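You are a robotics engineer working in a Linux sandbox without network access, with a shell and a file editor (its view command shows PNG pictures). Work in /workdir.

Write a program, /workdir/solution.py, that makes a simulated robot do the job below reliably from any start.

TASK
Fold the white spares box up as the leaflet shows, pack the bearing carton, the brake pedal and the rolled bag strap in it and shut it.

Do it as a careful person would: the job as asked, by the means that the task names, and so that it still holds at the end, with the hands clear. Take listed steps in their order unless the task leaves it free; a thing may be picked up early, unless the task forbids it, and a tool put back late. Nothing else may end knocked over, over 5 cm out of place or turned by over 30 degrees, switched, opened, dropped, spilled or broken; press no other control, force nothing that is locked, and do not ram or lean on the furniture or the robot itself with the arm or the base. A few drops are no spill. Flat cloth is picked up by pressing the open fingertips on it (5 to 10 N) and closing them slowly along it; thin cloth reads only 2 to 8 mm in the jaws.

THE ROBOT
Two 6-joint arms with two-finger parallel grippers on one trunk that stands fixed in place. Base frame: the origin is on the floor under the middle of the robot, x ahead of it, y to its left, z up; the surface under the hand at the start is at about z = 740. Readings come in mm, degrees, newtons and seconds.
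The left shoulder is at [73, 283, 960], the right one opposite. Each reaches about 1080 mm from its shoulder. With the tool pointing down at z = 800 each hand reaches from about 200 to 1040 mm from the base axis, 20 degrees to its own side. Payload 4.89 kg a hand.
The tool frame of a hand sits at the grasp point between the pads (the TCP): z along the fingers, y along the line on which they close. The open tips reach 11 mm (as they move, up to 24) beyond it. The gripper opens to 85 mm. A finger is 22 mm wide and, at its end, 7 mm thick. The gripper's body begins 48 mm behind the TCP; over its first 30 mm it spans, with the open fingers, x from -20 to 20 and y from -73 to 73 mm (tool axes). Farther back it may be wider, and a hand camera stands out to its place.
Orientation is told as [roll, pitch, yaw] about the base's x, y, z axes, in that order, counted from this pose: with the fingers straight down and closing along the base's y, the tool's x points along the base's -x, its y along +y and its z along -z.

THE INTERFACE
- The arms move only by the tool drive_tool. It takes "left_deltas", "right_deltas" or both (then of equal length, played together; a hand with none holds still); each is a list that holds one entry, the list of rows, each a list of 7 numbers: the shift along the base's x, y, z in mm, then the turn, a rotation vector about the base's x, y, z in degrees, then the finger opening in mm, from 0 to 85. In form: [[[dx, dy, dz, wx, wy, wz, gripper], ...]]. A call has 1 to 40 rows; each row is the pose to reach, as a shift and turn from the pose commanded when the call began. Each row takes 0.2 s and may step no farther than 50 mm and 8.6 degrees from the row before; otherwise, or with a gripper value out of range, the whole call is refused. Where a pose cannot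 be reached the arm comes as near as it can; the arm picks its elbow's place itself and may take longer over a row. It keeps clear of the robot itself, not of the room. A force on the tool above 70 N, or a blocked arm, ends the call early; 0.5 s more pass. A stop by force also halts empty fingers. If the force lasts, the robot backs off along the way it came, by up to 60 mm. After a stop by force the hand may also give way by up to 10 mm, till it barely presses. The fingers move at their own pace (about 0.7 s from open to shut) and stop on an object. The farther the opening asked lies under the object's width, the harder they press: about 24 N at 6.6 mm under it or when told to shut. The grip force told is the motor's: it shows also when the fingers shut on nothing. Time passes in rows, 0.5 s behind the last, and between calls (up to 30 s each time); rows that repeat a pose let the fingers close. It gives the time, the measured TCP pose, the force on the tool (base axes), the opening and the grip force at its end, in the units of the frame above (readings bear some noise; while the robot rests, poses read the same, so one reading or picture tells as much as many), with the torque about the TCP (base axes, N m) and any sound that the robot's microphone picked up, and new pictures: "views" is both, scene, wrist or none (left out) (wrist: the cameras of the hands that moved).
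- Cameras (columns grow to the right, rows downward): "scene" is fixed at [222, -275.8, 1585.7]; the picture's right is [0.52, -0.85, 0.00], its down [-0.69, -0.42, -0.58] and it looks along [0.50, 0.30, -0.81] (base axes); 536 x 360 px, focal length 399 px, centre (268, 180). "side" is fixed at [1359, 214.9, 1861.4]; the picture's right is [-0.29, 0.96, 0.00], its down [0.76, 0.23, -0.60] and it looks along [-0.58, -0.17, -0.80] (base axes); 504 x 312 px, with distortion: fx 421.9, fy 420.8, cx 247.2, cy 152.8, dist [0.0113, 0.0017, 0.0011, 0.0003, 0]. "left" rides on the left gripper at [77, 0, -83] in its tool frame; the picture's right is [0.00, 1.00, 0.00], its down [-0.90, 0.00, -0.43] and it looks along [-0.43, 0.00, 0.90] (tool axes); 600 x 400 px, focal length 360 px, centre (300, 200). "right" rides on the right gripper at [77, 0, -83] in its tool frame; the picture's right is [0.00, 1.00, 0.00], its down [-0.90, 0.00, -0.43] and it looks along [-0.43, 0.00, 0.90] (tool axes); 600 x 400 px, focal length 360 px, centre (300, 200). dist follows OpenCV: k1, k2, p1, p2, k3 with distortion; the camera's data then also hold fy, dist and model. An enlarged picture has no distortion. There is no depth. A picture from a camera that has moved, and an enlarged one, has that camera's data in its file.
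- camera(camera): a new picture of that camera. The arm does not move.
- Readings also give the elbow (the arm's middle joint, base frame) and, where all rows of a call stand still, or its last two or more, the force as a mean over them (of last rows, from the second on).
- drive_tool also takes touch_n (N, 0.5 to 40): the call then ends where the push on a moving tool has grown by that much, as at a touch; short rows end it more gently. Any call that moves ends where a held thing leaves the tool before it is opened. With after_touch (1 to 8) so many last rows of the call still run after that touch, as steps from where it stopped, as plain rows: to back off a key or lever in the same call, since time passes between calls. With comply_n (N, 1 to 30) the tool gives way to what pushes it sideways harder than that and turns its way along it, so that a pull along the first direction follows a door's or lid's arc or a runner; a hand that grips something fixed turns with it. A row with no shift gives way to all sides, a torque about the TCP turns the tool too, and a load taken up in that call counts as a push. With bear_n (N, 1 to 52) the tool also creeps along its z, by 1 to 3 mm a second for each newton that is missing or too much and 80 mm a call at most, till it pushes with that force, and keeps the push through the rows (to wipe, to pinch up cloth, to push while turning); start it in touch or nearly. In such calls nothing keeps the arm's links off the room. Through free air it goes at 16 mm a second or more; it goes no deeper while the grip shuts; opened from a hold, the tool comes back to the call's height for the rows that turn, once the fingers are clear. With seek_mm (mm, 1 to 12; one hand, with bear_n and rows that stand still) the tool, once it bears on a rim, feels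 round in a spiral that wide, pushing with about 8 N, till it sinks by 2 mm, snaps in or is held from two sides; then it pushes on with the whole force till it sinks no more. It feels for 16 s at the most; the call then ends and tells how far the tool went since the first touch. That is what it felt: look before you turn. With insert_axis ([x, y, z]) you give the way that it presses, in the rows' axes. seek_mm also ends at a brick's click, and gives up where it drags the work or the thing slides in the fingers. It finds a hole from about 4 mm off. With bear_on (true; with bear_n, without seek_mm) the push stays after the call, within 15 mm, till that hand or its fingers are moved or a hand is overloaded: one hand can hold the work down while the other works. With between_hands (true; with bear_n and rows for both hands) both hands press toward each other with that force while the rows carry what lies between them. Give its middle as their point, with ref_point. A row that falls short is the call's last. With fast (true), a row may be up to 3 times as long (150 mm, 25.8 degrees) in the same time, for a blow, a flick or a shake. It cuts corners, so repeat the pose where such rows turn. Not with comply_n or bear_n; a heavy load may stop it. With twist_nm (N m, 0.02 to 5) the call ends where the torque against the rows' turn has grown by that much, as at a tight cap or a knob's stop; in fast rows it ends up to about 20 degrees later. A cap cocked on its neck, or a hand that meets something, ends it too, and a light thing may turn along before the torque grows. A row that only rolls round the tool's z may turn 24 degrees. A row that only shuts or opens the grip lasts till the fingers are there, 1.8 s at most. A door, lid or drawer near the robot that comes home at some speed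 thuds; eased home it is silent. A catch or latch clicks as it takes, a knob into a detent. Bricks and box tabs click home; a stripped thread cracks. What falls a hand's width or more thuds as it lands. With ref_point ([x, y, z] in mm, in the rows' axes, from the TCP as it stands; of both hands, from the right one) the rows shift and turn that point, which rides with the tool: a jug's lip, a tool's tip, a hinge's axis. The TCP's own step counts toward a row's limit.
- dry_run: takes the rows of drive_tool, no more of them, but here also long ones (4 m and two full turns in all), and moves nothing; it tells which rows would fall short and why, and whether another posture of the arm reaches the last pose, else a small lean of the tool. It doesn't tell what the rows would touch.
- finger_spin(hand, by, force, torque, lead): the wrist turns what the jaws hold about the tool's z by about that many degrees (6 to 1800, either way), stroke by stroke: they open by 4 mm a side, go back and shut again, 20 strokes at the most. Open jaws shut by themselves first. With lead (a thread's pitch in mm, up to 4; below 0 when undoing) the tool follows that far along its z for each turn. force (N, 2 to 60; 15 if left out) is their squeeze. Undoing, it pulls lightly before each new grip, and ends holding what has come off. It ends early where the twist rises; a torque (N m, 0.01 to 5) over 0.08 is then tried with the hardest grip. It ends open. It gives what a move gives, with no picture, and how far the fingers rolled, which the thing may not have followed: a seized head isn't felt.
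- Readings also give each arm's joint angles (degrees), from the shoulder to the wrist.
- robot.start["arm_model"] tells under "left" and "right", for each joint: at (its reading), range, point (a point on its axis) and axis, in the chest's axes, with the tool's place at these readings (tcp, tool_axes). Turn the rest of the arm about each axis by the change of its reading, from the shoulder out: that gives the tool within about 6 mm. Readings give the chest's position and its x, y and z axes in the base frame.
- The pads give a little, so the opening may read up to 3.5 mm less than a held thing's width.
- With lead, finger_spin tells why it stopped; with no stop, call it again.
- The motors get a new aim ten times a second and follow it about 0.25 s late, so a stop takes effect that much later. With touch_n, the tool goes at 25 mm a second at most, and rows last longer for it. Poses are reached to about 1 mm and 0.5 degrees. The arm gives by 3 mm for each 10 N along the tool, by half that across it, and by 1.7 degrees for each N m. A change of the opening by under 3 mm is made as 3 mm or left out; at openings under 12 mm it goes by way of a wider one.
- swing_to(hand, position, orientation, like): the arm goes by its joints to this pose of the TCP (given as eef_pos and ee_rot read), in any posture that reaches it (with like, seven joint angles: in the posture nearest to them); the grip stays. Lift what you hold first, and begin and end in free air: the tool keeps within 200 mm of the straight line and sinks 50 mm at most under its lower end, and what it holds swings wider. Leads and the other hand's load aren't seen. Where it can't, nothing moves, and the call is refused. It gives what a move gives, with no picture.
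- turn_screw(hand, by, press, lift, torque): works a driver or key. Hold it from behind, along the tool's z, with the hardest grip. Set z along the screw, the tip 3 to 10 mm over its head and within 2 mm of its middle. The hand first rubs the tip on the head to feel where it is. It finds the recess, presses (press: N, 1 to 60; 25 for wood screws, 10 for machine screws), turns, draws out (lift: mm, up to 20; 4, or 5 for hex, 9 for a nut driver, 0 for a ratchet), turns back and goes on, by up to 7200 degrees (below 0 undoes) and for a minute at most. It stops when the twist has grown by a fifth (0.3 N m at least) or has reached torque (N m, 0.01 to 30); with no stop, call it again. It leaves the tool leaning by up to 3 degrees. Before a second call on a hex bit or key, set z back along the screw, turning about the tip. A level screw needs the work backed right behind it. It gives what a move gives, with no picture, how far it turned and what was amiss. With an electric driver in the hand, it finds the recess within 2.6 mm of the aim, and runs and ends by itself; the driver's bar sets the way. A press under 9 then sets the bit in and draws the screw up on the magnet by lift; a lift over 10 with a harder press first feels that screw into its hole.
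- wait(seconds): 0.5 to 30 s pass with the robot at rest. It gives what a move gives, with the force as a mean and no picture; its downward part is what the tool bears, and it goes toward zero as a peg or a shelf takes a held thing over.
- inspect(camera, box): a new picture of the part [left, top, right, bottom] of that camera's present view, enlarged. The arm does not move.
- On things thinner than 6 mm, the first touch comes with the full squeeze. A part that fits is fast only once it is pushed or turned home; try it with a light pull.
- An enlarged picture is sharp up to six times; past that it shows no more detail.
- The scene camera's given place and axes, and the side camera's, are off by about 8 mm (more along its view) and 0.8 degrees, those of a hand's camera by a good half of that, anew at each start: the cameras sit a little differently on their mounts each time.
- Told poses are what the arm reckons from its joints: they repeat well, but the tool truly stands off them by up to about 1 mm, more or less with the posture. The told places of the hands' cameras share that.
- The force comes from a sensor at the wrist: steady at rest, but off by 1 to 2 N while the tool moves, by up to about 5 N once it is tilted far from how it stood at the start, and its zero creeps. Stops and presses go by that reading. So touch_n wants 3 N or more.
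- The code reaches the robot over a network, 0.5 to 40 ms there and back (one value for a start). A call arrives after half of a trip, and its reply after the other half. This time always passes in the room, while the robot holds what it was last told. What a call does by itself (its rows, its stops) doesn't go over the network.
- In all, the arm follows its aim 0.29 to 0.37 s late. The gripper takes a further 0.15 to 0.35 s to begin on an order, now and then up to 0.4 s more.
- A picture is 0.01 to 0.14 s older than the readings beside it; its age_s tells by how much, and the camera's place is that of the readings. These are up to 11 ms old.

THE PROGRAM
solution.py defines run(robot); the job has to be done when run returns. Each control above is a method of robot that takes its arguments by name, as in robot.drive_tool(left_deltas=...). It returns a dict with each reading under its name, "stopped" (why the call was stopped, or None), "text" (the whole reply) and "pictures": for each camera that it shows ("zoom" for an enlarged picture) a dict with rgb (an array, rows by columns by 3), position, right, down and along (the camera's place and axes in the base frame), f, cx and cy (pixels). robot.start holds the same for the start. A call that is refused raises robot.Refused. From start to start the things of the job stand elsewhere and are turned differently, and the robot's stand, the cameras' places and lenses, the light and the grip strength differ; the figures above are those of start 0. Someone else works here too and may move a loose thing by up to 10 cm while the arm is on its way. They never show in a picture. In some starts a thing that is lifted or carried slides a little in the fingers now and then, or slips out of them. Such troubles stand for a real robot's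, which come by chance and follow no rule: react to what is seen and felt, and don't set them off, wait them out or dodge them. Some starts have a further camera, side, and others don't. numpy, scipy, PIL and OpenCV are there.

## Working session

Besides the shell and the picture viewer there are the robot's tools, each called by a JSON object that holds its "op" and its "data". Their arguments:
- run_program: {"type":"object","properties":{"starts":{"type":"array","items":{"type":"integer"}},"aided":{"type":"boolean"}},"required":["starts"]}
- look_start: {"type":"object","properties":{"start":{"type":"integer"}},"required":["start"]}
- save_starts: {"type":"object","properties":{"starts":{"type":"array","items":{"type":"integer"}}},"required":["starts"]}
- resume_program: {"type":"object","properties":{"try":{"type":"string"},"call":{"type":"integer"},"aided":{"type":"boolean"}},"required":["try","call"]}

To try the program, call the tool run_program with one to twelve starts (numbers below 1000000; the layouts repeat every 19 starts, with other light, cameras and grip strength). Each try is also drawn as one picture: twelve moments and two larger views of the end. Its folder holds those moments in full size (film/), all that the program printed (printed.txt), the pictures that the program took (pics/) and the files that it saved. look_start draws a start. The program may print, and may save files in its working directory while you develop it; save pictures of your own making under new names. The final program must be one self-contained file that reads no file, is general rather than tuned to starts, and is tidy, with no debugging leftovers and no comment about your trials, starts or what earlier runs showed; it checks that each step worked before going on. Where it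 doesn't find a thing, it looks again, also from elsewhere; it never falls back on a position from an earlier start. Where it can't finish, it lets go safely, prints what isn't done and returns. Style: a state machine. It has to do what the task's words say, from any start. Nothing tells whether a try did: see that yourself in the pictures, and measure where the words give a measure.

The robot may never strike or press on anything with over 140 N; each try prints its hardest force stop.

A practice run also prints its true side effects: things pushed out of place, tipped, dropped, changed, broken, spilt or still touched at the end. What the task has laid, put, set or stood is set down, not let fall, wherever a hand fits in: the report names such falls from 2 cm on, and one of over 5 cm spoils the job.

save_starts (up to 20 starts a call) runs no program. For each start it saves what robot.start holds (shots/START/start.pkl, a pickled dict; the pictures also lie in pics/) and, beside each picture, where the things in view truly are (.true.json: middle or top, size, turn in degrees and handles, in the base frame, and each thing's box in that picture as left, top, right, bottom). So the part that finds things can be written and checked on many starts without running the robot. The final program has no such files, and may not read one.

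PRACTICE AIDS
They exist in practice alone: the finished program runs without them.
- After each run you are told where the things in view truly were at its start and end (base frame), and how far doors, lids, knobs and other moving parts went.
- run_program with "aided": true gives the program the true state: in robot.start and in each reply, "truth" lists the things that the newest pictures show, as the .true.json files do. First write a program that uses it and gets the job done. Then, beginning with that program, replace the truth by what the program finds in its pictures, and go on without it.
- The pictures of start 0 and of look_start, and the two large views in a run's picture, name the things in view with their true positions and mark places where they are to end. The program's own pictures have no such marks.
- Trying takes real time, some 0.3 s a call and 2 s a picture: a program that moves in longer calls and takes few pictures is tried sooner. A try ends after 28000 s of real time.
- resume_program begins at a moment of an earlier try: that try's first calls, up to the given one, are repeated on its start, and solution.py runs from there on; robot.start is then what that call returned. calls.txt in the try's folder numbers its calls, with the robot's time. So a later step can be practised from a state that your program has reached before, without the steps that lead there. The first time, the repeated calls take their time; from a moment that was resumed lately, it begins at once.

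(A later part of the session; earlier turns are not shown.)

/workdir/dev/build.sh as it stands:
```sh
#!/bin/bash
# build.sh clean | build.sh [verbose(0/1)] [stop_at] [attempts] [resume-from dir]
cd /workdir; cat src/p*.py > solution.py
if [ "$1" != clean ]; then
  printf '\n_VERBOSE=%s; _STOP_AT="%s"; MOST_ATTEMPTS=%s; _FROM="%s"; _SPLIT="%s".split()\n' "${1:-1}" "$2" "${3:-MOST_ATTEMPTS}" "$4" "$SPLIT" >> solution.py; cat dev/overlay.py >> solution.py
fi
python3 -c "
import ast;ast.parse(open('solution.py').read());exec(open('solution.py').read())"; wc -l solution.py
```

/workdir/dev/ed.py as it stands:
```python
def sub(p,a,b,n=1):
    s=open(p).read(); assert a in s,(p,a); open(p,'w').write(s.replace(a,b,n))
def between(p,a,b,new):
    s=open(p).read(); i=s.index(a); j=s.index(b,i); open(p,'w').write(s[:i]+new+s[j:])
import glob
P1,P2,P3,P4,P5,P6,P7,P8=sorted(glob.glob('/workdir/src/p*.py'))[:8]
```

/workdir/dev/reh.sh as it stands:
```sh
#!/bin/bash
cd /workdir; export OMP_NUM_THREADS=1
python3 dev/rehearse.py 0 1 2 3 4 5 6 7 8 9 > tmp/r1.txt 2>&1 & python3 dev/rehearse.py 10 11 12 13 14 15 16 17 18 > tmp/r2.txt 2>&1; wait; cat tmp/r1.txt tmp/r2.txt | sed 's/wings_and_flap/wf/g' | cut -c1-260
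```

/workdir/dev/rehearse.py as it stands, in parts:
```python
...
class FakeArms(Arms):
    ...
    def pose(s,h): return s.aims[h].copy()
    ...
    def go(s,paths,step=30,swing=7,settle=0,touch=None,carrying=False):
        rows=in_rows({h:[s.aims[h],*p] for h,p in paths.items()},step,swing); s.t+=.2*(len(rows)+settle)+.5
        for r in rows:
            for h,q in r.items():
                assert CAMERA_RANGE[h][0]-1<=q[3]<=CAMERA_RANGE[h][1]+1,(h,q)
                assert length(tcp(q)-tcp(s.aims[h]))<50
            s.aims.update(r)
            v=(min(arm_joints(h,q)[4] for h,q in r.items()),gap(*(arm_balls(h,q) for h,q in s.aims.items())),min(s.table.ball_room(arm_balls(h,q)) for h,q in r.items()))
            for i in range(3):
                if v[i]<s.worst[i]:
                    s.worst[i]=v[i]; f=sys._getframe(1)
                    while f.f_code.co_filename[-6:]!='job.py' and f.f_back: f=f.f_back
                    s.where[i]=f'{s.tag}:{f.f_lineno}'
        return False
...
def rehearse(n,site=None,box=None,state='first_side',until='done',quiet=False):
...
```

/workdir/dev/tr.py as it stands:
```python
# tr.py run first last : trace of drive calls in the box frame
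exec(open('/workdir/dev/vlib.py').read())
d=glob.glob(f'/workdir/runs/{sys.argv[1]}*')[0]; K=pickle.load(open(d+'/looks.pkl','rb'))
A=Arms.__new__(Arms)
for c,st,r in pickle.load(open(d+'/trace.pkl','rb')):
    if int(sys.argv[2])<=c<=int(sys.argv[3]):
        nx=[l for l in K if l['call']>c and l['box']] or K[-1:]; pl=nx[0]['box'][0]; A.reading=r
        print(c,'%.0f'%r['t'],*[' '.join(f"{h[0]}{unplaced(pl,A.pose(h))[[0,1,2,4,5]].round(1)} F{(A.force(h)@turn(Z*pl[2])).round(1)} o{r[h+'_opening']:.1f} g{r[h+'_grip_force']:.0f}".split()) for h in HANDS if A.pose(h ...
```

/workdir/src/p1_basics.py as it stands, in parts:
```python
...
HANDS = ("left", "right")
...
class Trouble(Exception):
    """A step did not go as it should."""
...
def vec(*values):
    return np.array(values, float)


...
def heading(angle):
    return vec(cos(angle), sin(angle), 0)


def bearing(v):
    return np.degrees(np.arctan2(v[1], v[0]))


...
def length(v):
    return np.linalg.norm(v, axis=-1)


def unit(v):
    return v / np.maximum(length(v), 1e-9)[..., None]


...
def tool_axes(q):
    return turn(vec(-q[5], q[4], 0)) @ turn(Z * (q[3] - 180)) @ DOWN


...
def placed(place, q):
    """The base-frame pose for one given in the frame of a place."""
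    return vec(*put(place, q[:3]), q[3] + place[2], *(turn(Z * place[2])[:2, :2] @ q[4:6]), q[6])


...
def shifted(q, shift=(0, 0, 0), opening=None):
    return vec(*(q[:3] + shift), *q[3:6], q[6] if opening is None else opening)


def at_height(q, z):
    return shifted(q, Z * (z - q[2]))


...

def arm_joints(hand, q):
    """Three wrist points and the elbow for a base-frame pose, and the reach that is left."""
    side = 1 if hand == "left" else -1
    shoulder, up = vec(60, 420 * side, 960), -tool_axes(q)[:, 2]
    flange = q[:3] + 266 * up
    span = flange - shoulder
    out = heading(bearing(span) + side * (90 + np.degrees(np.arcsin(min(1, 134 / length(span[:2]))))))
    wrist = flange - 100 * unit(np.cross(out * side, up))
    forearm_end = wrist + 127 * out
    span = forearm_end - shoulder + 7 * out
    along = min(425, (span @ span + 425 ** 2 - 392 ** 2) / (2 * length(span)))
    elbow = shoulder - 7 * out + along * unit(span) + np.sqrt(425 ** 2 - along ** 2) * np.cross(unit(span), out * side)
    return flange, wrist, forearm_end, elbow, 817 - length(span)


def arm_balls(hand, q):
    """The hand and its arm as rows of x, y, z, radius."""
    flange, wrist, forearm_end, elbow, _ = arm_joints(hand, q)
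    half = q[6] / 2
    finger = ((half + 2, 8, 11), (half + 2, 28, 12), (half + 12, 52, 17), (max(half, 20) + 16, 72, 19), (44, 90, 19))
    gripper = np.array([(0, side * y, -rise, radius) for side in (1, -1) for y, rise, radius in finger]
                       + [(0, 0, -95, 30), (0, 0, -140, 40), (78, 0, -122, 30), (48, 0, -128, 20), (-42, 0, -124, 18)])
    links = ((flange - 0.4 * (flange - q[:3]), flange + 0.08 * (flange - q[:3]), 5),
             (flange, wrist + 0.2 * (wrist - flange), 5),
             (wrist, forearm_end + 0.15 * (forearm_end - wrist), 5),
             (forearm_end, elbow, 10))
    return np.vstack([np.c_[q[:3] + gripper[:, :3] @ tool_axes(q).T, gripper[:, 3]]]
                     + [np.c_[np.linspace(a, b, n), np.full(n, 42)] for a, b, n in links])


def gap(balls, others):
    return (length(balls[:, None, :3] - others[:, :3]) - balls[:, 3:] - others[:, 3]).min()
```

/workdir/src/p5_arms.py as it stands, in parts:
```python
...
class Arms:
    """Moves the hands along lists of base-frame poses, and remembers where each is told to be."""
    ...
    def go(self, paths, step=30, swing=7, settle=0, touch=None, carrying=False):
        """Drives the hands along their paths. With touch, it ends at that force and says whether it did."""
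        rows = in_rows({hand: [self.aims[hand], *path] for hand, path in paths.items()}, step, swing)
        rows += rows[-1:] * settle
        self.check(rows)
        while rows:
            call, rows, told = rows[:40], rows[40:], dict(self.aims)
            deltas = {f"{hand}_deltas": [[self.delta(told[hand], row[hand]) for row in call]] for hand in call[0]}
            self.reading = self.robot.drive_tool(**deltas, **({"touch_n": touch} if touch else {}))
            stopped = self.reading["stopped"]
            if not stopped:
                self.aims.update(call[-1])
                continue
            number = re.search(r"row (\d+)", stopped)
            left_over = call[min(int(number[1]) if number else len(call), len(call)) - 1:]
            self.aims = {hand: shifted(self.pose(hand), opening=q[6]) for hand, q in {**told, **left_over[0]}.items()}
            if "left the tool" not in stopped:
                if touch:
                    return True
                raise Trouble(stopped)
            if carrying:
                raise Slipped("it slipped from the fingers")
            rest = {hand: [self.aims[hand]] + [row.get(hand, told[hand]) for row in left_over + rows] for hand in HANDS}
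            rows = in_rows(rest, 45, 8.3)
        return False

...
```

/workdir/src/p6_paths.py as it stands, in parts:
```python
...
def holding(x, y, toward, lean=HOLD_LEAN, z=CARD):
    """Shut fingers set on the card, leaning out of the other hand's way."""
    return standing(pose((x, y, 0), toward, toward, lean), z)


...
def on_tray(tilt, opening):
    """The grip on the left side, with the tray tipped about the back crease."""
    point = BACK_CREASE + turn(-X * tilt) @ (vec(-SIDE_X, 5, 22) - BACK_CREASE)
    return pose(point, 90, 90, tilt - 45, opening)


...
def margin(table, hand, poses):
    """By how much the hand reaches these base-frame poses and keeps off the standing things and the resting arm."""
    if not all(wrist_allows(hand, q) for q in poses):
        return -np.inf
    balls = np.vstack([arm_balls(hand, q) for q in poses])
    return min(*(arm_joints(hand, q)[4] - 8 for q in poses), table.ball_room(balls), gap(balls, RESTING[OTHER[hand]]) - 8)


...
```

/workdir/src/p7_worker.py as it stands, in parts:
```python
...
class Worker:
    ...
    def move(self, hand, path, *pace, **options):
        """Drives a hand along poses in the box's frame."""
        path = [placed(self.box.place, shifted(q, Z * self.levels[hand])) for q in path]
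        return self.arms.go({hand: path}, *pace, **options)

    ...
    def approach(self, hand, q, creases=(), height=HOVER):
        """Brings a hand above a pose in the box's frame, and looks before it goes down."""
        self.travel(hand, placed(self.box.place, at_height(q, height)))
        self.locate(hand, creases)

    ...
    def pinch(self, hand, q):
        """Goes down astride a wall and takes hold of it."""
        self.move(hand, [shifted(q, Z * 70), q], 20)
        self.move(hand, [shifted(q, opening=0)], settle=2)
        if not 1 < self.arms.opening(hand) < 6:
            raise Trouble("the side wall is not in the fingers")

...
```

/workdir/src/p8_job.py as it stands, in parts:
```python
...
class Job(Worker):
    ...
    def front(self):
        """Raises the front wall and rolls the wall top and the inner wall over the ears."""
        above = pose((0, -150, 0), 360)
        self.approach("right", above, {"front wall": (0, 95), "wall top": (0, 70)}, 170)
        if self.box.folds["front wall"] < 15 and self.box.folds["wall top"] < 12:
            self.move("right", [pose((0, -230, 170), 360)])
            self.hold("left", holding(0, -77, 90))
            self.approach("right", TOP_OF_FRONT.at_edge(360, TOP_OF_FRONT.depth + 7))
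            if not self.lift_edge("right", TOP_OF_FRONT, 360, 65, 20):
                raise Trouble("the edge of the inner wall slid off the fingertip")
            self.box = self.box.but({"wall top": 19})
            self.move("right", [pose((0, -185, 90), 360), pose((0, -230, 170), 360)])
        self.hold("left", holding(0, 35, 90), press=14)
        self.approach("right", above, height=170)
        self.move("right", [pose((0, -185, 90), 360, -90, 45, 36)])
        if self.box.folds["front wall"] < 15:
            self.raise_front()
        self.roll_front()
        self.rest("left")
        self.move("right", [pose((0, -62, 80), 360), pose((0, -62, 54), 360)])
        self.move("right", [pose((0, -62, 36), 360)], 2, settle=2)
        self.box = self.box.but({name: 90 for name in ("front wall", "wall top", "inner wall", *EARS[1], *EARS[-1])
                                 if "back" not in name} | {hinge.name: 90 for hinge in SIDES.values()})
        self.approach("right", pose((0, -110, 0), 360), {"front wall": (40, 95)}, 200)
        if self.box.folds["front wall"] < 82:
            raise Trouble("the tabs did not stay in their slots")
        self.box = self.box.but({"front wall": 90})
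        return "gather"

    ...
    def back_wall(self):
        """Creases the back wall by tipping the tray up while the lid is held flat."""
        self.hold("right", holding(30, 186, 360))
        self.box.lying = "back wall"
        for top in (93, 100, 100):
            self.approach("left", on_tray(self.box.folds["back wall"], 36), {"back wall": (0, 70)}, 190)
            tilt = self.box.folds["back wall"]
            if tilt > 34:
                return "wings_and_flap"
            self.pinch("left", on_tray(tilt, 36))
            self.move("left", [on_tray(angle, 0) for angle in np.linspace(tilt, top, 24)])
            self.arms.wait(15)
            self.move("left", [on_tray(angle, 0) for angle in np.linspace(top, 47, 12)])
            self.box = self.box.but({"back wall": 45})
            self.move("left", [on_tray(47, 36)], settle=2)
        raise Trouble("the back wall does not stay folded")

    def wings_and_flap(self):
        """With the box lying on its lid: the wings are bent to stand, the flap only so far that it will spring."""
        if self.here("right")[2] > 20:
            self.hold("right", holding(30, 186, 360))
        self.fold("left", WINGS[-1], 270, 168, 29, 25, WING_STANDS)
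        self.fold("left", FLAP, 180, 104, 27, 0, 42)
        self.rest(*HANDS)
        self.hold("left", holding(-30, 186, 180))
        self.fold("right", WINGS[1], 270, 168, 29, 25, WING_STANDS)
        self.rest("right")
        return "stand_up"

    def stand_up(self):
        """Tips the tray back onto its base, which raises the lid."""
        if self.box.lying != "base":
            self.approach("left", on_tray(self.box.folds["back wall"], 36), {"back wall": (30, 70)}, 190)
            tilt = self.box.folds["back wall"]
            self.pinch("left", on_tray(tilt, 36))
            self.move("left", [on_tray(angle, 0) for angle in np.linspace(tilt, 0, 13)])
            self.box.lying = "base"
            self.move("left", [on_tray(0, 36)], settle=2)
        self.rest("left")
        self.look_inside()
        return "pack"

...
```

{"op": "resume_program", "data": {"try": "029_start1", "call": 175, "aided": true}}

```text
start 1: the program ran to its end; ended at 532 s after 65 calls; force stops 0; side effects: none; picture: runs/030_start1/film.png
truly, at the start (base frame, mm): white spares box middle [728.0, 69.0, 741.0], turned -124.0 degrees; bearing carton middle [509.0, -62.0, 749.0], turned -163.0 degrees; white spares box inside top [730.0, 68.0, 743.0], turned -124.0 degrees; brake pedal middle [621.0, -195.0, 748.0], turned 21.0 degrees; rolled bag strap middle [897.0, 262.0, 749.0], turned 11.0 degrees; white spares box left front ear middle [715.0, 215.0, 741.0], turned to -0.0 degrees (shut 90.0, open 0.0); white spares box right back ear middle [739.0, -75.0, 741.0], turned to 0.0 degrees (shut 90.0, open 0.0); white spares box right side middle [665.0, -26.0, 741.0], turned to 0.0 degrees (shut 90.0, open 0.0); white spares box right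 front ear middle [589.0, 25.0, 741.0], turned to -0.0 degrees (shut 90.0, open 0.0); white spares box inner wall middle [611.0, 147.0, 741.0], turned to 0.0 degrees (shut 90.0, open 0.0); white spares box right lid wing middle [817.0, -115.0, 741.0], turned to 0.0 degrees (shut 90.0, open 0.0); white spares box wall top middle [633.0, 133.0, 741.0], turned to -0.0 degrees (shut 90.0, open 0.0); white spares box left side middle [792.0, 164.0, 741.0], turned to 0.0 degrees (shut 90.0, open 0.0); white spares box front wall middle [654.0, 119.0, 741.0], turned to -0.0 degrees (shut 90.0, open 0.0); white spares box back wall middle [803.0, 20.0, 741.0], turned to -0.0 degrees (shut 90.0, open 0.0); white spares box lid middle [873.0, -27.0, 741.0], turned to -0.0 degrees (shut 90.0, open 0.0)
truly, at the end (base frame, mm): white spares box middle [573.0, -10.0, 742.0], turned -56.0 degrees; bearing carton middle [759.0, -194.0, 749.0], turned 125.0 degrees; white spares box inside top [574.0, -9.0, 743.0], turned -56.0 degrees; brake pedal middle [676.0, -197.0, 748.0], turned 34.0 degrees; rolled bag strap middle [897.0, 262.0, 749.0], turned 11.0 degrees; white spares box wall top middle [521.0, -45.0, 786.0], turned to 93.9 degrees (shut 90.0, open 0.0); white spares box front wall middle [518.0, -47.0, 764.0], turned to 89.4 degrees (shut 90.0, open 0.0); white spares box inner wall middle [524.0, -43.0, 764.0], turned to 85.2 degrees (shut 90.0, open 0.0); white spares box left front ear middle [485.0, 6.0, 764.0], turned to 89.6 degrees (shut 90.0, open 0.0); white spares box right front ear middle [556.0, -97.0, 764.0], turned to 89.6 degrees (shut 90.0, open 0.0); white spares box left side middle [521.0, 66.0, 764.0], turned to 90.4 degrees (shut 90.0, open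 0.0); white spares box right side middle [625.0, -85.0, 764.0], turned to 90.4 degrees (shut 90.0, open 0.0); white spares box right back ear middle [665.0, -26.0, 764.0], turned to 81.9 degrees (shut 90.0, open 0.0); white spares box left back ear middle [592.0, 84.0, 764.0], turned to 79.1 degrees (shut 90.0, open 0.0); white spares box back wall middle [647.0, 41.0, 742.0], turned to 0.0 degrees (shut 90.0, open 0.0); white spares box lid middle [716.0, 88.0, 742.0], turned to -0.0 degrees (shut 90.0, open 0.0)
truly, parts that move: white spares box left front ear turns from 90 (shut) to 0 (open) degrees: -0 at the start, -68.1 to 153 on the way, 89.6 at the end; white spares box right back ear turns from 90 (shut) to 0 (open) degrees: 0 at the start, -68.9 to 153 on the way, 81.9 at the end; white spares box right side turns from 90 (shut) to 0 (open) degrees: 0 at the start, 0 to 157.6 on the way, 90.4 at the end; white spares box right front ear turns from 90 (shut) to 0 (open) degrees: -0 at the start, -68.9 to 154.2 on the way, 89.6 at the end; white spares box inner wall turns from 90 (shut) to 0 (open) degrees: 0 at the start, -0.1 to 109.5 on the way, 85.2 at the end; white spares box right lid wing turns from 90 (shut) to 0 (open) degrees: 0 at the start, 0 to 0 on the way, 0 at the end; white spares box wall top turns from 90 (shut) to 0 (open) degrees: -0 at the start, -0.1 to 98.7 on the way, 93.9 at the end; white spares box left side turns from 90 (shut) to 0 (open) degrees: 0 at the start, 0 to 157.3 on the way, 90.4 at the end
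resumed /workdir/runs/029_start1/states.pkl front
[178 401] loc#0 r s0.89 [-0.8 -1.4 -0.1]  | true d[-0.1 -0.5] yaw+0.5 lbe79 lfe79 ls86 rbe82 rfe80 rs87
[182 410] loc#1 l s0.99 [-1.2  0.7  0.1]  | true d[1.1 0.1] yaw+0.4 lbe79 lfe79 ls86 rbe82 rfe80 rs87
[186 418] hold l F[-0.8 -1.  41.2] at[-0.1 -0.3  0.2]
[189 421] loc#2 r s0.82 [ 1.  -0.3 -0. ]  | true d[-0.2 -1.3] yaw+0.4 lbe79 lfe79 ls86 rbe82 rfe80 rs87
[195 432] lift_edge r wall top True level -0.9
[199 438] loc#3 l s0.97 [-3.   1.  -0.1]  | true d[0.9 0.4] yaw-0.5 lbe79 lfe79 ls86 rbe82 rfe80 rs87 wt21
[203 445] hold l F[ 0.8  1.9 30.8] at[-0.  -0.5  0.5]
[206 447] loc#4 r s0.91 [ 1.6 -0.1 -0.2]  | true d[-0.1 -0.9] yaw-0.3 lbe79 lfe79 ls86 rbe82 rfe80 rs87 wt21
[222 484] STOP stopped in row 2 (right hand): the held thing left the tool; the commanded pose is now the measured one
[233 517] roll_front 
[239 530] loc#5 r s0.92 [-0.7  0.6  0.2] fw90 | true d[ 0.2 -1.5] yaw-0.4 fw89 iw85 lbe79 lfe90 ls90 rbe82 rfe90 rs90 wt94
[240 532] ===== front -> gather cpu1
exit
```

```bash
cd /workdir && python3 dev/tr.py 030 207 238 r
```

```text
207 450 r[ -0.3 -185.5 90.3 0. -45. ] F[ 0.1 -0.1 -0.3] o36.5 g0  lfe79 ls86 rfe80 rs87 wt21
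208 453 r[ -0.1 -139.7 16.7 0. -45. ] F[ 0.2 -1. 0. ] o36.5 g0  lfe79 ls86 rfe80 rs87 wt21
209 460 r[ -0. -26.5 73. -0.1 -20.8] F[ 1.8 -1.8 3.8] o36.7 g0  fw83 iw10 lfe88 ls84 rfe88 rs84 wt54
211 469 r[ -0.5 -142.3 101.7 -0.2 -45.1] F[-0.3 -0.9 -0.8] o36.5 g0  fw46 lfe81 ls84 rfe82 rs84 wt30
212 470 r[ 0.3 -181.2 56. -0.1 -50. ] F[ 0.1 -1.1 -0.3] o39.7 g0  fw46 lfe81 ls84 rfe82 rs84 wt30
213 472 r[ -0.5 -151.7 46. -0. -50.1] F[-0.3 -0.5 -0.4] o39.7 g0  fw46 lfe81 ls84 rfe82 rs84 wt30
214 473 r[ -0.5 -129. 44.2 -0. -50.1] F[-0.1 -1.5 -0.4] o39.7 g0  fw46 lfe81 ls84 rfe82 rs84 wt30
215 474 r[ -0.5 -117.8 52.3 -0. -50.1] F[-0.1 -1.4 -1.2] o39.7 g0  fw51 lfe82 ls83 rfe82 rs84 wt30
216 475 r[ -0.4 -105.6 58.3 -0. -50.1] F[-0.2 -1.9 -0.4] o39.7 g0  fw60 lfe84 ls83 rfe84 rs84 wt30
217 476 r[ -0.2 -92.6 61.6 -0. -50.1] F[-0. -1.7 -0.4] o39.7 g0  fw69 lfe86 ls83 rfe86 rs84 wt32
218 478 r[ -0.1 -79.4 62.5 -0. -50.1] F[ 0.7 -1.7 -0.4] o39.7 g0  fw76 iw2 lfe87 ls83 rfe87 rs84 wt34
219 480 r[ -0.4 -62.8 59.9 -0.2 -54.3] F[-0.5 -2.5 -0.6] o39.7 g0  fw84 iw4 lfe88 ls83 rfe89 rs84 wt39
220 481 r[ -0.7 -59.1 47.2 -0.2 -50.9] F[ 0.2 -0.8 4.2] o43.2 g2  fw85 iw8 lfe89 ls83 rfe89 rs84 wt52
221 482 r[ -0.9 -60.5 40. 0.3 -46.8] F[-0.6 0. 5.9] o38.3 g3  fw81 iw10 lfe88 ls85 rfe88 rs85 wt73
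222 484 r[ -0.6 -61.1 36. 0.2 -43.2] F[ 0.2 -0.8 3.3] o33.5 g1 stopped in row 2 (right hand): fw79 iw8 lfe89 ls89 rfe89 rs89 wt91
223 485 r[ -0.9 -60.6 32.9 -0.1 -43. ] F[-2.9 -0.5 6.4] o34.0 g3  fw79 iw8 lfe89 ls90 rfe89 rs90 wt96
225 502 r[ -0.5 -53.3 30.9 0.2 -36.2] F[-0.1 -1.7 2.5] o37.3 g1  fw90 iw6 lfe90 ls90 rfe90 rs90 wt93
226 503 r[ -0.5 -52.6 28.4 -0.1 -30.2] F[ 0.8 -1. 3. ] o37.3 g2  fw90 iw9 lfe90 ls90 rfe90 rs90 wt97
227 505 r[ -0.3 -54.5 25.5 0. -13.7] F[0. 0.2 6.3] o28.4 g2  fw90 iw31 lfe90 ls90 rfe90 rs90 wt99
228 507 r[ 0.1 -58.1 16.4 0.1 -1.1] F[0.9 2.7 1.6] o21.6 g6  fw90 iw59 lfe90 ls90 rfe90 rs90 wt98
229 509 r[ 0. -59. 16.5 0. -1.3] F[-0.3 6.3 13.6] o20.5 g31  fw89 iw63 lfe90 ls90 rfe90 rs90 wt96
230 512 r[ -0.1 -63.5 18.9 0. 0. ] F[ 1.7 -1.9 -1.3] o11.9 g26  fw90 iw105 lfe90 ls90 rfe90 rs90 wt70
231 513 r[ -0.1 -64.9 19.3 -0. 0.6] F[ 1. -7.8 9.8] o9.2 g31  fw90 iw110 lfe90 ls90 rfe90 rs90 wt71
232 516 r[ -0.2 -64.9 18.9 -0. 0.6] F[ 0.1 -0.3 -0.3] o35.9 g0  fw90 iw101 lfe90 ls90 rfe90 rs90 wt78
233 517 r[ -0. -63.9 77.7 -0.1 0.3] F[-0.2 -0.7 0. ] o35.9 g0  fw90 iw100 lfe90 ls90 rfe90 rs90 wt79
234 522 r[ 0.2 -63.3 77.6 -0.1 0.4] F[-0.3 -0.9 -0.4] o35.9 g0  fw90 iw100 lfe90 ls90 rfe90 rs90 wt79
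235 525 r[ -0.5 -62.4 51.6 -0.1 0.4] F[-0.1 -0.7 0. ] o0.0 g29  fw90 iw100 lfe90 ls90 rfe90 rs90 wt79
236 528 r[ -0.5 -61.1 47. -0.1 0.1] F[-1.6 -4.6 30.1] o0.0 g29  fw91 iw85 lfe90 ls90 rfe90 rs90 wt94
237 529  fw89 iw85 lfe90 ls90 rfe90 rs90 wt94
```

```bash
cd /workdir && sed -i 's/pose((0, -62, 36), 360)\], 2, settle=2/pose((0, -62, 38), 360)], 2, settle=2/' src/p8_job.py && SPLIT=shut dev/build.sh 1 "" 1; tail -2 runs/030_start1/calls.txt
```

```text
1718 solution.py
239 530.4 s camera
240 531.6 s wait
```

{"op": "resume_program", "data": {"try": "030_start1", "call": 240, "aided": true}}

```text
start 1: the program ran to its end; ended at 590 s after 29 calls; force stops 0; side effects: none; picture: runs/031_start1/film.png
truly, at the start (base frame, mm): white spares box middle [728.0, 69.0, 741.0], turned -124.0 degrees; bearing carton middle [509.0, -62.0, 749.0], turned -163.0 degrees; white spares box inside top [730.0, 68.0, 743.0], turned -124.0 degrees; brake pedal middle [621.0, -195.0, 748.0], turned 21.0 degrees; rolled bag strap middle [897.0, 262.0, 749.0], turned 11.0 degrees; white spares box left front ear middle [715.0, 215.0, 741.0], turned to -0.0 degrees (shut 90.0, open 0.0); white spares box right back ear middle [739.0, -75.0, 741.0], turned to 0.0 degrees (shut 90.0, open 0.0); white spares box right side middle [665.0, -26.0, 741.0], turned to 0.0 degrees (shut 90.0, open 0.0); white spares box right front ear middle [589.0, 25.0, 741.0], turned to -0.0 degrees (shut 90.0, open 0.0); white spares box inner wall middle [611.0, 147.0, 741.0], turned to 0.0 degrees (shut 90.0, open 0.0); white spares box right lid wing middle [817.0, -115.0, 741.0], turned to 0.0 degrees (shut 90.0, open 0.0); white spares box wall top middle [633.0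, 133.0, 741.0], turned to -0.0 degrees (shut 90.0, open 0.0); white spares box left side middle [792.0, 164.0, 741.0], turned to 0.0 degrees (shut 90.0, open 0.0); white spares box front wall middle [654.0, 119.0, 741.0], turned to -0.0 degrees (shut 90.0, open 0.0); white spares box back wall middle [803.0, 20.0, 741.0], turned to -0.0 degrees (shut 90.0, open 0.0); white spares box lid middle [873.0, -27.0, 741.0], turned to -0.0 degrees (shut 90.0, open 0.0)
truly, at the end (base frame, mm): white spares box middle [573.0, -13.0, 742.0], turned -56.0 degrees; bearing carton middle [759.0, -194.0, 749.0], turned 125.0 degrees; white spares box inside top [574.0, -12.0, 743.0], turned -56.0 degrees; brake pedal middle [676.0, -197.0, 748.0], turned 34.0 degrees; rolled bag strap middle [725.0, -113.0, 749.0], turned 16.0 degrees; white spares box lid middle [716.0, 84.0, 741.0], turned to 0.0 degrees (shut 90.0, open 0.0); white spares box right lid wing middle [776.0, -1.0, 742.0], turned to 0.3 degrees (shut 90.0, open 0.0); white spares box lid flap middle [782.0, 128.0, 742.0], turned to 0.2 degrees (shut 90.0, open 0.0); white spares box right back ear middle [665.0, -31.0, 764.0], turned to 81.9 degrees (shut 90.0, open 0.0); white spares box back wall middle [647.0, 37.0, 742.0], turned to -0.0 degrees (shut 90.0, open 0.0); white spares box left lid wing middle [660.0, 171.0, 742.0], turned to 0.1 degrees (shut 90.0, open 0.0); white spares box left back ear middle [592.0, 80.0, 764.0], turned to 79.1 degrees (shut 90.0, open 0.0); white spares box left side middle [521.0, 63.0, 764.0], turned to 90.4 degrees (shut 90.0, open 0.0); white spares box left front ear middle [485.0, 3.0, 764.0], turned to 89.6 degrees (shut 90.0, open 0.0); white spares box right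 side middle [624.0, -89.0, 764.0], turned to 90.4 degrees (shut 90.0, open 0.0); white spares box wall top middle [520.0, -49.0, 786.0], turned to 93.9 degrees (shut 90.0, open 0.0)
truly, parts that move: white spares box left front ear turns from 90 (shut) to 0 (open) degrees: -0 at the start, -0 to 90.1 on the way, 89.6 at the end; white spares box right back ear turns from 90 (shut) to 0 (open) degrees: 0 at the start, 0 to 82 on the way, 81.9 at the end; white spares box right side turns from 90 (shut) to 0 (open) degrees: 0 at the start, 0 to 90.4 on the way, 90.4 at the end; white spares box right front ear turns from 90 (shut) to 0 (open) degrees: -0 at the start, -0 to 90.1 on the way, 89.6 at the end; white spares box inner wall turns from 90 (shut) to 0 (open) degrees: 0 at the start, -0.1 to 109.5 on the way, 85.2 at the end; white spares box right lid wing turns from 90 (shut) to 0 (open) degrees: 0 at the start, 0 to 0.3 on the way, 0.3 at the end; white spares box wall top turns from 90 (shut) to 0 (open) degrees: -0 at the start, -0.1 to 98.7 on the way, 93.9 at the end; white spares box left side turns from 90 (shut) to 0 (open) degrees: 0 at the start, 0 to 90.4 on the way, 90.4 at the end
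resumed /workdir/runs/030_start1/states.pkl gather
[253 559] take l rolled bag strap [896. 263. 743. 210.   0.   0.] -> [ 724. -112.  743.  215.] now [ 724.5 -112.5    5. ] 
[255 564] ===== gather -> back_wall cpu1
[258 572] loc#2 r s0.97 [ 0.5 -0.1  0. ]  | true d[-0.1 -1.8] yaw-0.5 iw85 lbe79 ls90 rbe82 rs90 wt94
[262 579] hold r F[ 0.3  3.8 31.8] at[-0.2  0.1  0.5]
[263 584] >> left hand out of reach, approached as far as the arm can: row 20 (row 20: the arm would meet the other arm; short by 16.0 mm and 8.0 degrees)
[265 585] loc#3 l s0.96 [-1.   0.6  0. ]  | true d[ 1.  -1.3] yaw-0.5 lbe79 lfe90 ls90 rbe82 rs90 wt94
[266 586] >> left hand out of reach, approached as far as the arm can: row 1 (row 1: the arm would meet the other arm; short by 15.0 mm and 0.0 degrees)
Trouble while folding the back wall: the side wall is not in the fingers.
[268 588] >> left hand out of reach, approached as far as the arm can: row 1 (row 1: the arm would meet the other arm; short by 15.0 mm and 0.0 degrees)
Not done: folding the back wall and all that follows.
```

```bash
cd /workdir && python3 dev/tr.py 031 262 268; python3 - <<'E'
exec(open('/workdir/dev/vlib.py').read())
T=pickle.load(open('runs/031_start1/trace.pkl','rb')); A=Arms.__new__(Arms)
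for c,st,r in T:
    if c in (263,266):
        A.reading=r; print(r['text'][:900]); a,b=(arm_balls(h,A.pose(h)) for h in HANDS)
        D=length(a[:,None,:3]-b[:,:3])-a[:,3:]-b[:,3]; print(D.min(),np.unravel_index(D.argmin(),D.shape), D[17:,17:].min(), [arm_joints(h,A.pose(h))[3] for h in HANDS])
pl=vec(573,-10,-55.5)
for z in (22,60,110,150,190):
    a=arm_balls('left',placed(pl,at_height(on_tray(0,36),z))); b=arm_balls('right',placed(pl,holding(30,186,360))); D=length(a[:,None,:3]-b[:,:3])-a[:,3:]-b[:,3]; print(z,D.min(),np.unravel_index(D.argmin(),D.shape))
E
```

```text
262 579 r[ 29.8 186.1 7.2 28.1 -1. ] F[ 0.3 3.8 31.8] o0.0 g29  iw85 ls90 rfe90 rs90
263 584 r[ 29.8 186. 7.2 28.1 -1. ] F[ 0. 3.6 31.7] o0.0 g28  lfe90 ls90 rs90 wt94
266 586 r[ 29.8 186. 7.2 28.1 -1. ] F[ 0.2 3.4 31.9] o0.0 g29  lfe90 ls90 rs90 wt94
267 588 r[ 29.8 186. 7.2 28.1 -1. ] F[ 0.4 3.8 31.8] o0.0 g29  lfe90 ls90 rs90 wt94
268 588 r[ 29.8 186. 7.2 28.1 -1. ] F[ 0.3 3.7 32. ] o0.0 g29  lfe90 ls90 rs90 wt94
t: 583.7
left_eef_pos: [509.6, 74.4, 951.7]
left_ee_rot: [6.8, 42.2, -135.2]
left_ft_force: [-0.1, -1.0, -1.7]
left_moment: [0.24, -0.15, 0.1]
left_opening: 34.3
left_grip_force: 0.1
left_joint angles: [39.9, 18.0, 0.0, 113.1, 144.8, 130.7, -103.0]
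left_elbow: [155.9, 329.9, 1364.0]
left hand out of reach, approached as far as the arm can: row 20 (row 20: the arm would meet the other arm; short by 16.0 mm and 8.0 degrees)
right_eef_pos: [750.8, 62.2, 768.2]
right_ee_rot: [-1.4, -28.1, 125.3]
right_ft_force: [3.0, 2.0, 31.7]
right_moment: [0.18, -0.12, -0.08]
right_opening: 0.0
right_grip_force: 28.5
right_joint angles: [18.0, 62.8, 0.0, 51.3, 106.6, 62.8, -108.8]
right_elbow: [417.1, -296.0, 1154.0]
left joints allow a turn about the tool's z of: [70.0, -270.0]
chest position: [-0.7, -0.1, 959.8]
chest axes: [[1.0, 0.0, 0.0007], [0.0, 1.0, 0.0], [-0.0007, 0.0, 1.0]]
154.90387884550395 (np.int64(4), np.int64(24)) 188.866170774281 [array([ 155.88,  330.4 , 1364.29]), array([ 416.79, -296.48, 1155.24])]
t: 585.8
left_eef_pos: [509.6, 74.6, 946.4]
left_ee_rot: [6.9, 42.1, -135.1]
left_ft_force: [-0.5, -1.5, -0.8]
left_moment: [0.24, -0.11, 0.12]
left_opening: 34.3
left_grip_force: 0.1
left_joint angles: [39.9, 18.5, 0.0, 113.5, 145.6, 130.7, -102.9]
left_elbow: [158.9, 328.1, 1362.9]
left hand out of reach, approached as far as the arm can: row 1 (row 1: the arm would meet the other arm; short by 15.0 mm and 0.0 degrees)
right_eef_pos: [750.8, 62.1, 768.2]
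right_ee_rot: [-1.4, -28.1, 125.3]
right_ft_force: [2.9, 1.7, 31.9]
right_moment: [0.14, -0.1, -0.06]
right_opening: 0.0
right_grip_force: 29.0
right_joint angles: [18.0, 62.8, 0.0, 51.3, 106.5, 62.8, -108.7]
right_elbow: [417.1, -296.0, 1154.0]
left joints allow a turn about the tool's z of: [0.0, -270.0]
chest position: [-0.7, -0.1, 959.8]
chest axes: [[1.0, 0.0, 0.0007], [0.0, 1.0, 0.0], [-0.0007, 0.0, 1.0]]
154.91275169351545 (np.int64(4), np.int64(24)) 189.27042133050753 [array([ 158.48,  328.37, 1363.21]), array([ 416.78, -296.53, 1155.29])]
22 176.86727093083886 (np.int64(0), np.int64(3))
60 169.45548818276734 (np.int64(12), np.int64(24))
110 162.53311109499435 (np.int64(12), np.int64(24))
150 157.38649173802796 (np.int64(4), np.int64(24))
190 152.40053041257622 (np.int64(3), np.int64(24))
```

```bash
cd /workdir && python3 - <<'E'
exec(open('/workdir/dev/vlib.py').read())
A=Arms.__new__(Arms)
def own(h,q):
    a=arm_balls(h,q); D=length(a[:17,None,:3]-a[30:,:3])-a[:17,3:]-a[30:,3]; return D.min().round(),np.unravel_index(D.argmin(),D.shape)
W=[]
for d in ('029','030','031'):
  for c,st,r in pickle.load(open(f'runs/{d}_start1/trace.pkl','rb')):
    A.reading=r
    for h in HANDS: W.append((*own(h,A.pose(h)),d,c,h,r[h+'_joint angles'] if h+'_joint angles' in r else 0,'short' in r['text']))
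for w in sorted(W,key=lambda w:w[0])[:12]: print(w)
pl=vec(573,-10,-55.5)
for z in (22,60,110,150,190): print(z,own('left',placed(pl,at_height(on_tray(0,36),z))))
St=pickle.load(open('shots/0/start.pkl','rb')); print([(j['range']) for j in St['arm_model']['left']['joints']] if 'joints' in St['arm_model']['left'] else St['arm_model']['left'])
E
```

```text
(np.float64(55.0), (np.int64(16), np.int64(0)), '031', 263, 'left', [39.9, 18.0, 0.0, 113.1, 144.8, 130.7, -103.0], True)
(np.float64(55.0), (np.int64(16), np.int64(0)), '031', 266, 'left', [39.9, 18.5, 0.0, 113.5, 145.6, 130.7, -102.9], True)
(np.float64(55.0), (np.int64(16), np.int64(0)), '031', 267, 'left', [39.9, 18.5, 0.0, 113.4, 145.7, 130.7, -102.9], False)
(np.float64(55.0), (np.int64(16), np.int64(0)), '031', 268, 'left', [39.9, 18.5, 0.0, 113.4, 145.7, 130.7, -102.9], True)
(np.float64(55.0), (np.int64(16), np.int64(0)), '031', 269, 'left', [39.9, 18.5, 0.0, 113.4, 145.7, 130.7, -102.9], False)
(np.float64(91.0), (np.int64(16), np.int64(0)), '029', 17, 'left', [15.7, 43.6, 0.0, 57.1, 99.9, 93.4, -74.2], False)
(np.float64(91.0), (np.int64(16), np.int64(0)), '029', 30, 'right', [21.8, 50.5, 0.0, 44.5, 93.6, 93.3, -68.0], False)
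(np.float64(93.0), (np.int64(16), np.int64(0)), '029', 20, 'left', [17.1, 33.7, 0.0, 61.2, 91.6, 91.0, -12.8], False)
(np.float64(93.0), (np.int64(16), np.int64(0)), '029', 121, 'left', [21.4, 29.3, 0.0, 116.5, 144.8, 90.5, 56.2], False)
(np.float64(94.0), (np.int64(16), np.int64(0)), '029', 1, 'left', [-0.5, 18.0, 0.0, 64.0, 81.9, 90.1, -90.7], False)
(np.float64(94.0), (np.int64(16), np.int64(0)), '029', 1, 'right', [8.4, 22.0, 0.0, 58.5, 80.7, 89.8, -81.4], False)
(np.float64(94.0), (np.int64(16), np.int64(0)), '029', 6, 'left', [5.1, 3.0, 0.0, 82.0, 85.0, 90.1, -85.0], False)
22 (np.float64(53.0), (np.int64(16), np.int64(0)))
60 (np.float64(53.0), (np.int64(16), np.int64(0)))
110 (np.float64(53.0), (np.int64(16), np.int64(0)))
150 (np.float64(53.0), (np.int64(16), np.int64(0)))
190 (np.float64(53.0), (np.int64(16), np.int64(0)))
{'at': [-5.24, 18.37, 0.0, 90.53, 108.95, 90.03, -5.26], 'range': [[-170.0, 170.0], [-95.0, 112.0], [0.0, 0.0], [2.0, 164.0], [-66.0, 273.0], [-170.0, 170.0], [-175.0, 175.0]], 'point': [[60.0, 420.0, 0.0], [72.6, 282.6, 0.0], [72.6, 282.6, 0.0], [194.0, 425.3, 403.3], [563.3, 459.2, 276.3], [574.9, 332.7, 276.3], [674.6, 341.9, 176.4]], 'axis': [[0.0, 0.0, -1.0], [-0.0914, 0.9958, 0.0], [0.0, 0.0, 0.0], [-0.0914, 0.9958, 0.0], [0.0914, -0.9958, 0.0], [0.9958, 0.0914, 0.0009], [-0.0008, -0.0006, 1.0]], 'slides': [False, False, False, False, False, False, False], 'tcp': [674.7, 342.0, 34.4], 'tool_axes': [[-1.0, 0.0003, -0.0008], [0.0003, 1.0, 0.0006], [0.0008, 0.0006, -1.0]]}
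```

```bash
cd /workdir && python3 - <<'E'
exec(open('dev/ed.py').read())
between(P1,'def arm_joints','def gap(','''def arm_joints(hand, q):
    """The corners of the arm from the flange to the shoulder for a base-frame pose, and the reach that is left."""
    side = 1 if hand == "left" else -1
    shoulder, up = vec(60, 420 * side, 960), -tool_axes(q)[:, 2]
    flange = q[:3] + 266 * up
    span = flange - shoulder
    out = heading(bearing(span) + side * (90 + np.degrees(np.arcsin(min(1, 134 / length(span[:2]))))))
    wrist = flange - 100 * unit(np.cross(out * side, up))
    span = wrist + 134 * out - shoulder
    along = min(425, (span @ span + 425 ** 2 - 392 ** 2) / (2 * length(span)))
    elbow = shoulder + along * unit(span) + np.sqrt(425 ** 2 - along ** 2) * np.cross(unit(span), out * side)
    corners = flange, wrist, wrist + 127 * out, elbow - 7 * out, elbow - 137 * out, shoulder - 137 * out
    return corners, 817 - length(span)


def reach_left(hand, q):
    return arm_joints(hand, q)[1]


def arm_balls(hand, q):
    """The hand (the first 17 rows) and its arm as rows of x, y, z, radius."""
    flange, wrist, forearm_end, elbow, upper_end, shoulder = arm_joints(hand, q)[0]
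    half = q[6] / 2
    finger = ((half + 2, 8, 11), (half + 2, 28, 12), (half + 12, 52, 17), (max(half, 20) + 16, 72, 19), (44, 90, 19))
    gripper = np.array([(0, side * y, -rise, radius) for side in (1, -1) for y, rise, radius in finger]
                       + [(0, 0, -95, 30), (0, 0, -140, 40), (78, 0, -122, 30), (48, 0, -128, 20), (-42, 0, -124, 18)])
    links = ((flange - 0.4 * (flange - q[:3]), flange + 0.08 * (flange - q[:3]), 5, 42),
             (flange, wrist + 0.2 * (wrist - flange), 5, 42),
             (wrist, forearm_end + 0.15 * (forearm_end - wrist), 5, 42),
             (forearm_end, elbow, 10, 42),
             (elbow, upper_end + 0.15 * (upper_end - elbow), 4, 70),
             (upper_end, shoulder, 7, 65))
    return np.vstack([np.c_[q[:3] + gripper[:, :3] @ tool_axes(q).T, gripper[:, 3]]]
                     + [np.c_[np.linspace(a, b, count), np.full(count, radius)] for a, b, count, radius in links])


''')
sub(P5,'arm_joints(hand, q)[4]','reach_left(hand, q)')
sub(P6,'arm_joints(hand, q)[4]','reach_left(hand, q)')
sub('dev/rehearse.py','arm_joints(h,q)[4]','reach_left(h,q)')
E
python3 - <<'E'
exec(open('/workdir/dev/vlib.py').read())
A=Arms.__new__(Arms); W=[]
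for d in ('029','030','031'):
  for c,st,r in pickle.load(open(f'runs/{d}_start1/trace.pkl','rb')):
    A.reading=r; a,b=(arm_balls(h,A.pose(h)) for h in HANDS)
    D=length(a[:,None,:3]-b[:,:3])-a[:,3:]-b[:,3]; W.append((round(D.min()),*map(int,np.unravel_index(D.argmin(),D.shape)),d,c,st,'short' in r['text']))
for w in sorted(W)[:16]: print(w)
pl=vec(573,-10,-55.5)
for z in (22,60,110,150,190):
    a=arm_balls('left',placed(pl,at_height(on_tray(0,36),z))); b=arm_balls('right',placed(pl,holding(30,186,360))); print(z,gap(a,b))
E
dev/reh.sh | cut -c1-130
```

```text
(16, 19, 43, '031', 263, 'back_wall', True)
(16, 19, 43, '031', 267, 'back_wall', False)
(16, 19, 43, '031', 268, 'back_wall', True)
(17, 19, 43, '031', 266, 'back_wall', True)
(29, 19, 43, '031', 269, 'back_wall', False)
(35, 14, 7, '030', 209, 'front', False)
(35, 14, 9, '030', 194, 'front', False)
(36, 14, 7, '029', 209, 'front', False)
(39, 14, 9, '030', 228, 'front', False)
(40, 10, 9, '030', 193, 'front', False)
(40, 14, 9, '029', 194, 'front', False)
(40, 14, 9, '030', 229, 'front', False)
(40, 14, 14, '029', 168, 'ears', False)
(41, 9, 14, '029', 125, 'second_side', False)
(41, 10, 9, '030', 192, 'front', False)
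(41, 14, 9, '029', 220, 'front', False)
22 104.12839576894771
60 72.12276505215686
110 34.44298125503815
150 10.804845497206614
190 -2.837216065537632
0 [550.   0.] t781 cpu8 R61@wf:243 G6@back_wall:226 T25@wf:246 pR(676,-268)h31 cL(592,-244)h20 sL(700,-100)h20 pR(553,1)h59 cL(582
1 [580. -20.] t199 cpu13 R11@drag:58 G159@drag:58 T32@drag:58 DRAG cL(700,-220)h29 DRAG pR(784,-232)h29 cR(700,-244)h20 DRAG DRAG 
2 [560. -80.] t799 cpu8 R9@gather:217 G-22@back_wall:226 T-1@first_side:58 pL(844,272)h20 cR(676,-328)h20 pL(712,-184)h20 sLl27(80
3 [550.  10.] t762 cpu7 R63@wf:243 G10@back_wall:226 T25@wf:243 sL(592,-232)h20 pL(424,-232)h20 pL(553,11)h60 cR(582,-29)h59 sL(52
4 [570.   0.] t792 cpu8 R15@gather:217 G-0@back_wall:226 T7@pack:278 pL(616,-220)h20 cR(652,-292)h28 sLl14(748,-123)h20 pL(573,1)h
5 [530. 130.] t766 cpu8 R19@wf:246 G14@shut:308 T-16@wf:246 pL(592,-124)h20 sL(652,20)h29 pL(533,131)h60 cL(562,90)h59 sL(504,173)
6 [570.   0.] t777 cpu7 R20@gather:217 G-0@back_wall:226 T1@pack:278 pR(772,-232)h31 cR(700,-268)h20 sLl15(796,-148)h20 pR(573,1)h
7 [580. -30.] t816 cpu8 R25@wf:243 G-17@back_wall:226 T55@gather:217 pR(784,-352)h20 cL(880,164)h20 cL(736,-136)h20 sLl28(832,-197
8 [550.  20.] t790 cpu8 R45@pack:278 G14@back_wall:226 T22@gather:217 pL(676,-148)h29 cL(640,-220)h20 sL(748,-112)h20 pL(553,21)h6
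9 [570.   0.] t780 cpu7 R41@wf:243 G-0@back_wall:226 T22@pack:278 cL(592,-244)h20 sL(892,164)h20 sL(736,-112)h20 pR(573,1)h60 cL(6
10 [580. -20.] t425 cpu4 R44@first_side:77 G15@first_side:78 T23@gather:217 pR(700,-316)h29 cL(844,212)h20 cL(736,-124)h20 gather:
11 [570.   0.] t796 cpu7 R41@wf:243 G-0@back_wall:226 T24@first_side:58 pL(712,-148)h20 cR(700,-232)h27 sL(520,164)h20 pL(573,1)h6
12 [540.  70.] t783 cpu7 R44@first_side:58 G14@shut:308 T12@first_side:58 pL(460,-172)h20 cL(592,-148)h20 sL(760,-76)h20 pL(543,71
13 [580. -50.] t801 cpu7 R21@wf:243 G-25@back_wall:226 T9@gather:217 pRl14(940,-147)h31 cRl15(952,-63)h20 pRl15(844,-231)h20 cRl15
14 [580.  10.] t818 cpu8 R9@gather:217 G3@back_wall:226 T18@pack:278 pR(712,-256)h31 cLl28(976,43)h20 sLl14(928,128)h20 cRl27(796,
15 [580. -20.] t813 cpu7 R15@gather:217 G-12@back_wall:226 T13@gather:217 pR(916,-160)h20 cRl15(928,8)h20 sRl15(940,-75)h20 pR(856
16 [540.  20.] t801 cpu8 R24@pack:278 G14@shut:308 T24@first_side:58 pL(640,-256)h20 cL(568,-220)h20 sL(844,212)h20 sL(700,-88)h20
17 [570.   0.] t807 cpu8 R11@pack:278 G-0@back_wall:226 T23@pack:278 pL(676,308)h20 cL(688,-208)h20 sRl15(916,-15)h20 pL(520,164)h
18 [580. -20.] t764 cpu7 R11@gather:217 G-12@back_wall:226 T56@pack:278 pR(784,-184)h20 sLl37(725,-123)h20 pR(583,-18)h60 cR(612,-
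```

```bash
cd /workdir && python3 - <<'E'
exec(open('dev/ed.py').read())
sub(P1,'4, 70),','4, 88),'); sub(P1,'shoulder, 7, 65))','shoulder, 7, 78))')
sub(P5,'''            stopped = self.reading["stopped"]
''','''            stopped = self.reading["stopped"]
            if "out of reach" in self.reading["text"]:
                raise Trouble("an arm fell short of its pose")
''')
sub(P7,'self.move(hand, [shifted(q, Z * 70), q], 20)','self.move(hand, [shifted(q, Z * 35), q], 20)')
between(P8,'        for top in (93, 100, 100):','            if tilt > 34','''        for top in (93, 100, 100):
            tilt = self.look_at_tray()
''')
sub(P8,'''            self.approach("left", on_tray(self.box.folds["back wall"], 36), {"back wall": (30, 70)}, 190)
            tilt = self.box.folds["back wall"]
''','''            tilt = self.look_at_tray()
''')
sub(P8,'''    def wings_and_flap(self):''','''    def look_at_tray(self):
        """Brings the left hand above the left side and returns how far the tray is tipped."""
        above = pose(on_tray(self.box.folds["back wall"], 0)[:3], 90, opening=36)
        self.approach("left", above, {"back wall": (0, 70)}, 170)
        return self.box.folds["back wall"]

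    def wings_and_flap(self):''')
E
python3 dev/maps.py; dev/reh.sh | cut -c1-90; SPLIT=shut dev/build.sh 1 "" 1
```

```text
0 [550.   0.] t781 cpu8 R61@wf:248 G14@shut:312 T25@wf:251 pR(676,-268)h31 cL(592,-244)h20
1 [580. -10.] t793 cpu7 R30@wf:248 G14@shut:312 T67@pack:282 pL(676,-196)h20 cR(760,-196)h
2 [560. -80.] t798 cpu7 R9@gather:217 G14@shut:312 T-1@first_side:58 pL(844,272)h20 cR(676
3 [550.  10.] t762 cpu7 R63@wf:248 G14@shut:312 T25@wf:248 sL(592,-232)h20 pL(424,-232)h20
4 [570.   0.] t791 cpu8 R15@gather:217 G14@shut:312 T7@pack:282 pL(616,-220)h20 cR(652,-29
5 [530. 130.] t765 cpu8 R19@wf:251 G14@shut:312 T-16@wf:251 pL(592,-124)h20 sL(652,20)h29 
6 [570.   0.] t777 cpu8 R20@gather:217 G14@shut:312 T1@pack:282 pR(772,-232)h31 cR(700,-26
7 [580. -30.] t815 cpu8 R25@wf:248 G14@shut:312 T55@gather:217 pR(784,-352)h20 cL(880,164)
8 [550.  20.] t789 cpu8 R45@pack:282 G14@shut:312 T22@gather:217 pL(676,-148)h29 cL(640,-2
9 [570.   0.] t780 cpu8 R41@wf:248 G14@shut:312 T22@pack:282 cL(592,-244)h20 sL(892,164)h2
10 [580. -20.] t425 cpu4 R44@first_side:77 G-3@first_side:78 T23@gather:217 pR(700,-316)h2
11 [570.   0.] t796 cpu7 R41@wf:248 G14@shut:312 T24@first_side:58 pL(712,-148)h20 cR(700,
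12 [540.  70.] t782 cpu7 R44@first_side:58 G14@shut:312 T12@first_side:58 pL(460,-172)h20 
13 [580. -50.] t800 cpu7 R21@wf:248 G14@shut:312 T9@gather:217 pRl14(940,-147)h31 cRl15(95
14 [580.  10.] t818 cpu8 R9@gather:217 G14@shut:312 T18@pack:282 pR(712,-256)h31 cLl28(976
15 [580. -20.] t813 cpu7 R15@gather:217 G14@shut:312 T13@gather:217 pR(916,-160)h20 cRl15(
16 [540.  20.] t800 cpu8 R24@pack:282 G14@shut:312 T24@first_side:58 pL(640,-256)h20 cL(56
17 [570.   0.] t807 cpu8 R11@pack:282 G14@shut:312 T23@pack:282 pL(676,308)h20 cL(688,-208
18 [580. -20.] t763 cpu7 R11@gather:217 G14@shut:312 T56@pack:282 pR(784,-184)h20 sLl37(72
1730 solution.py
```

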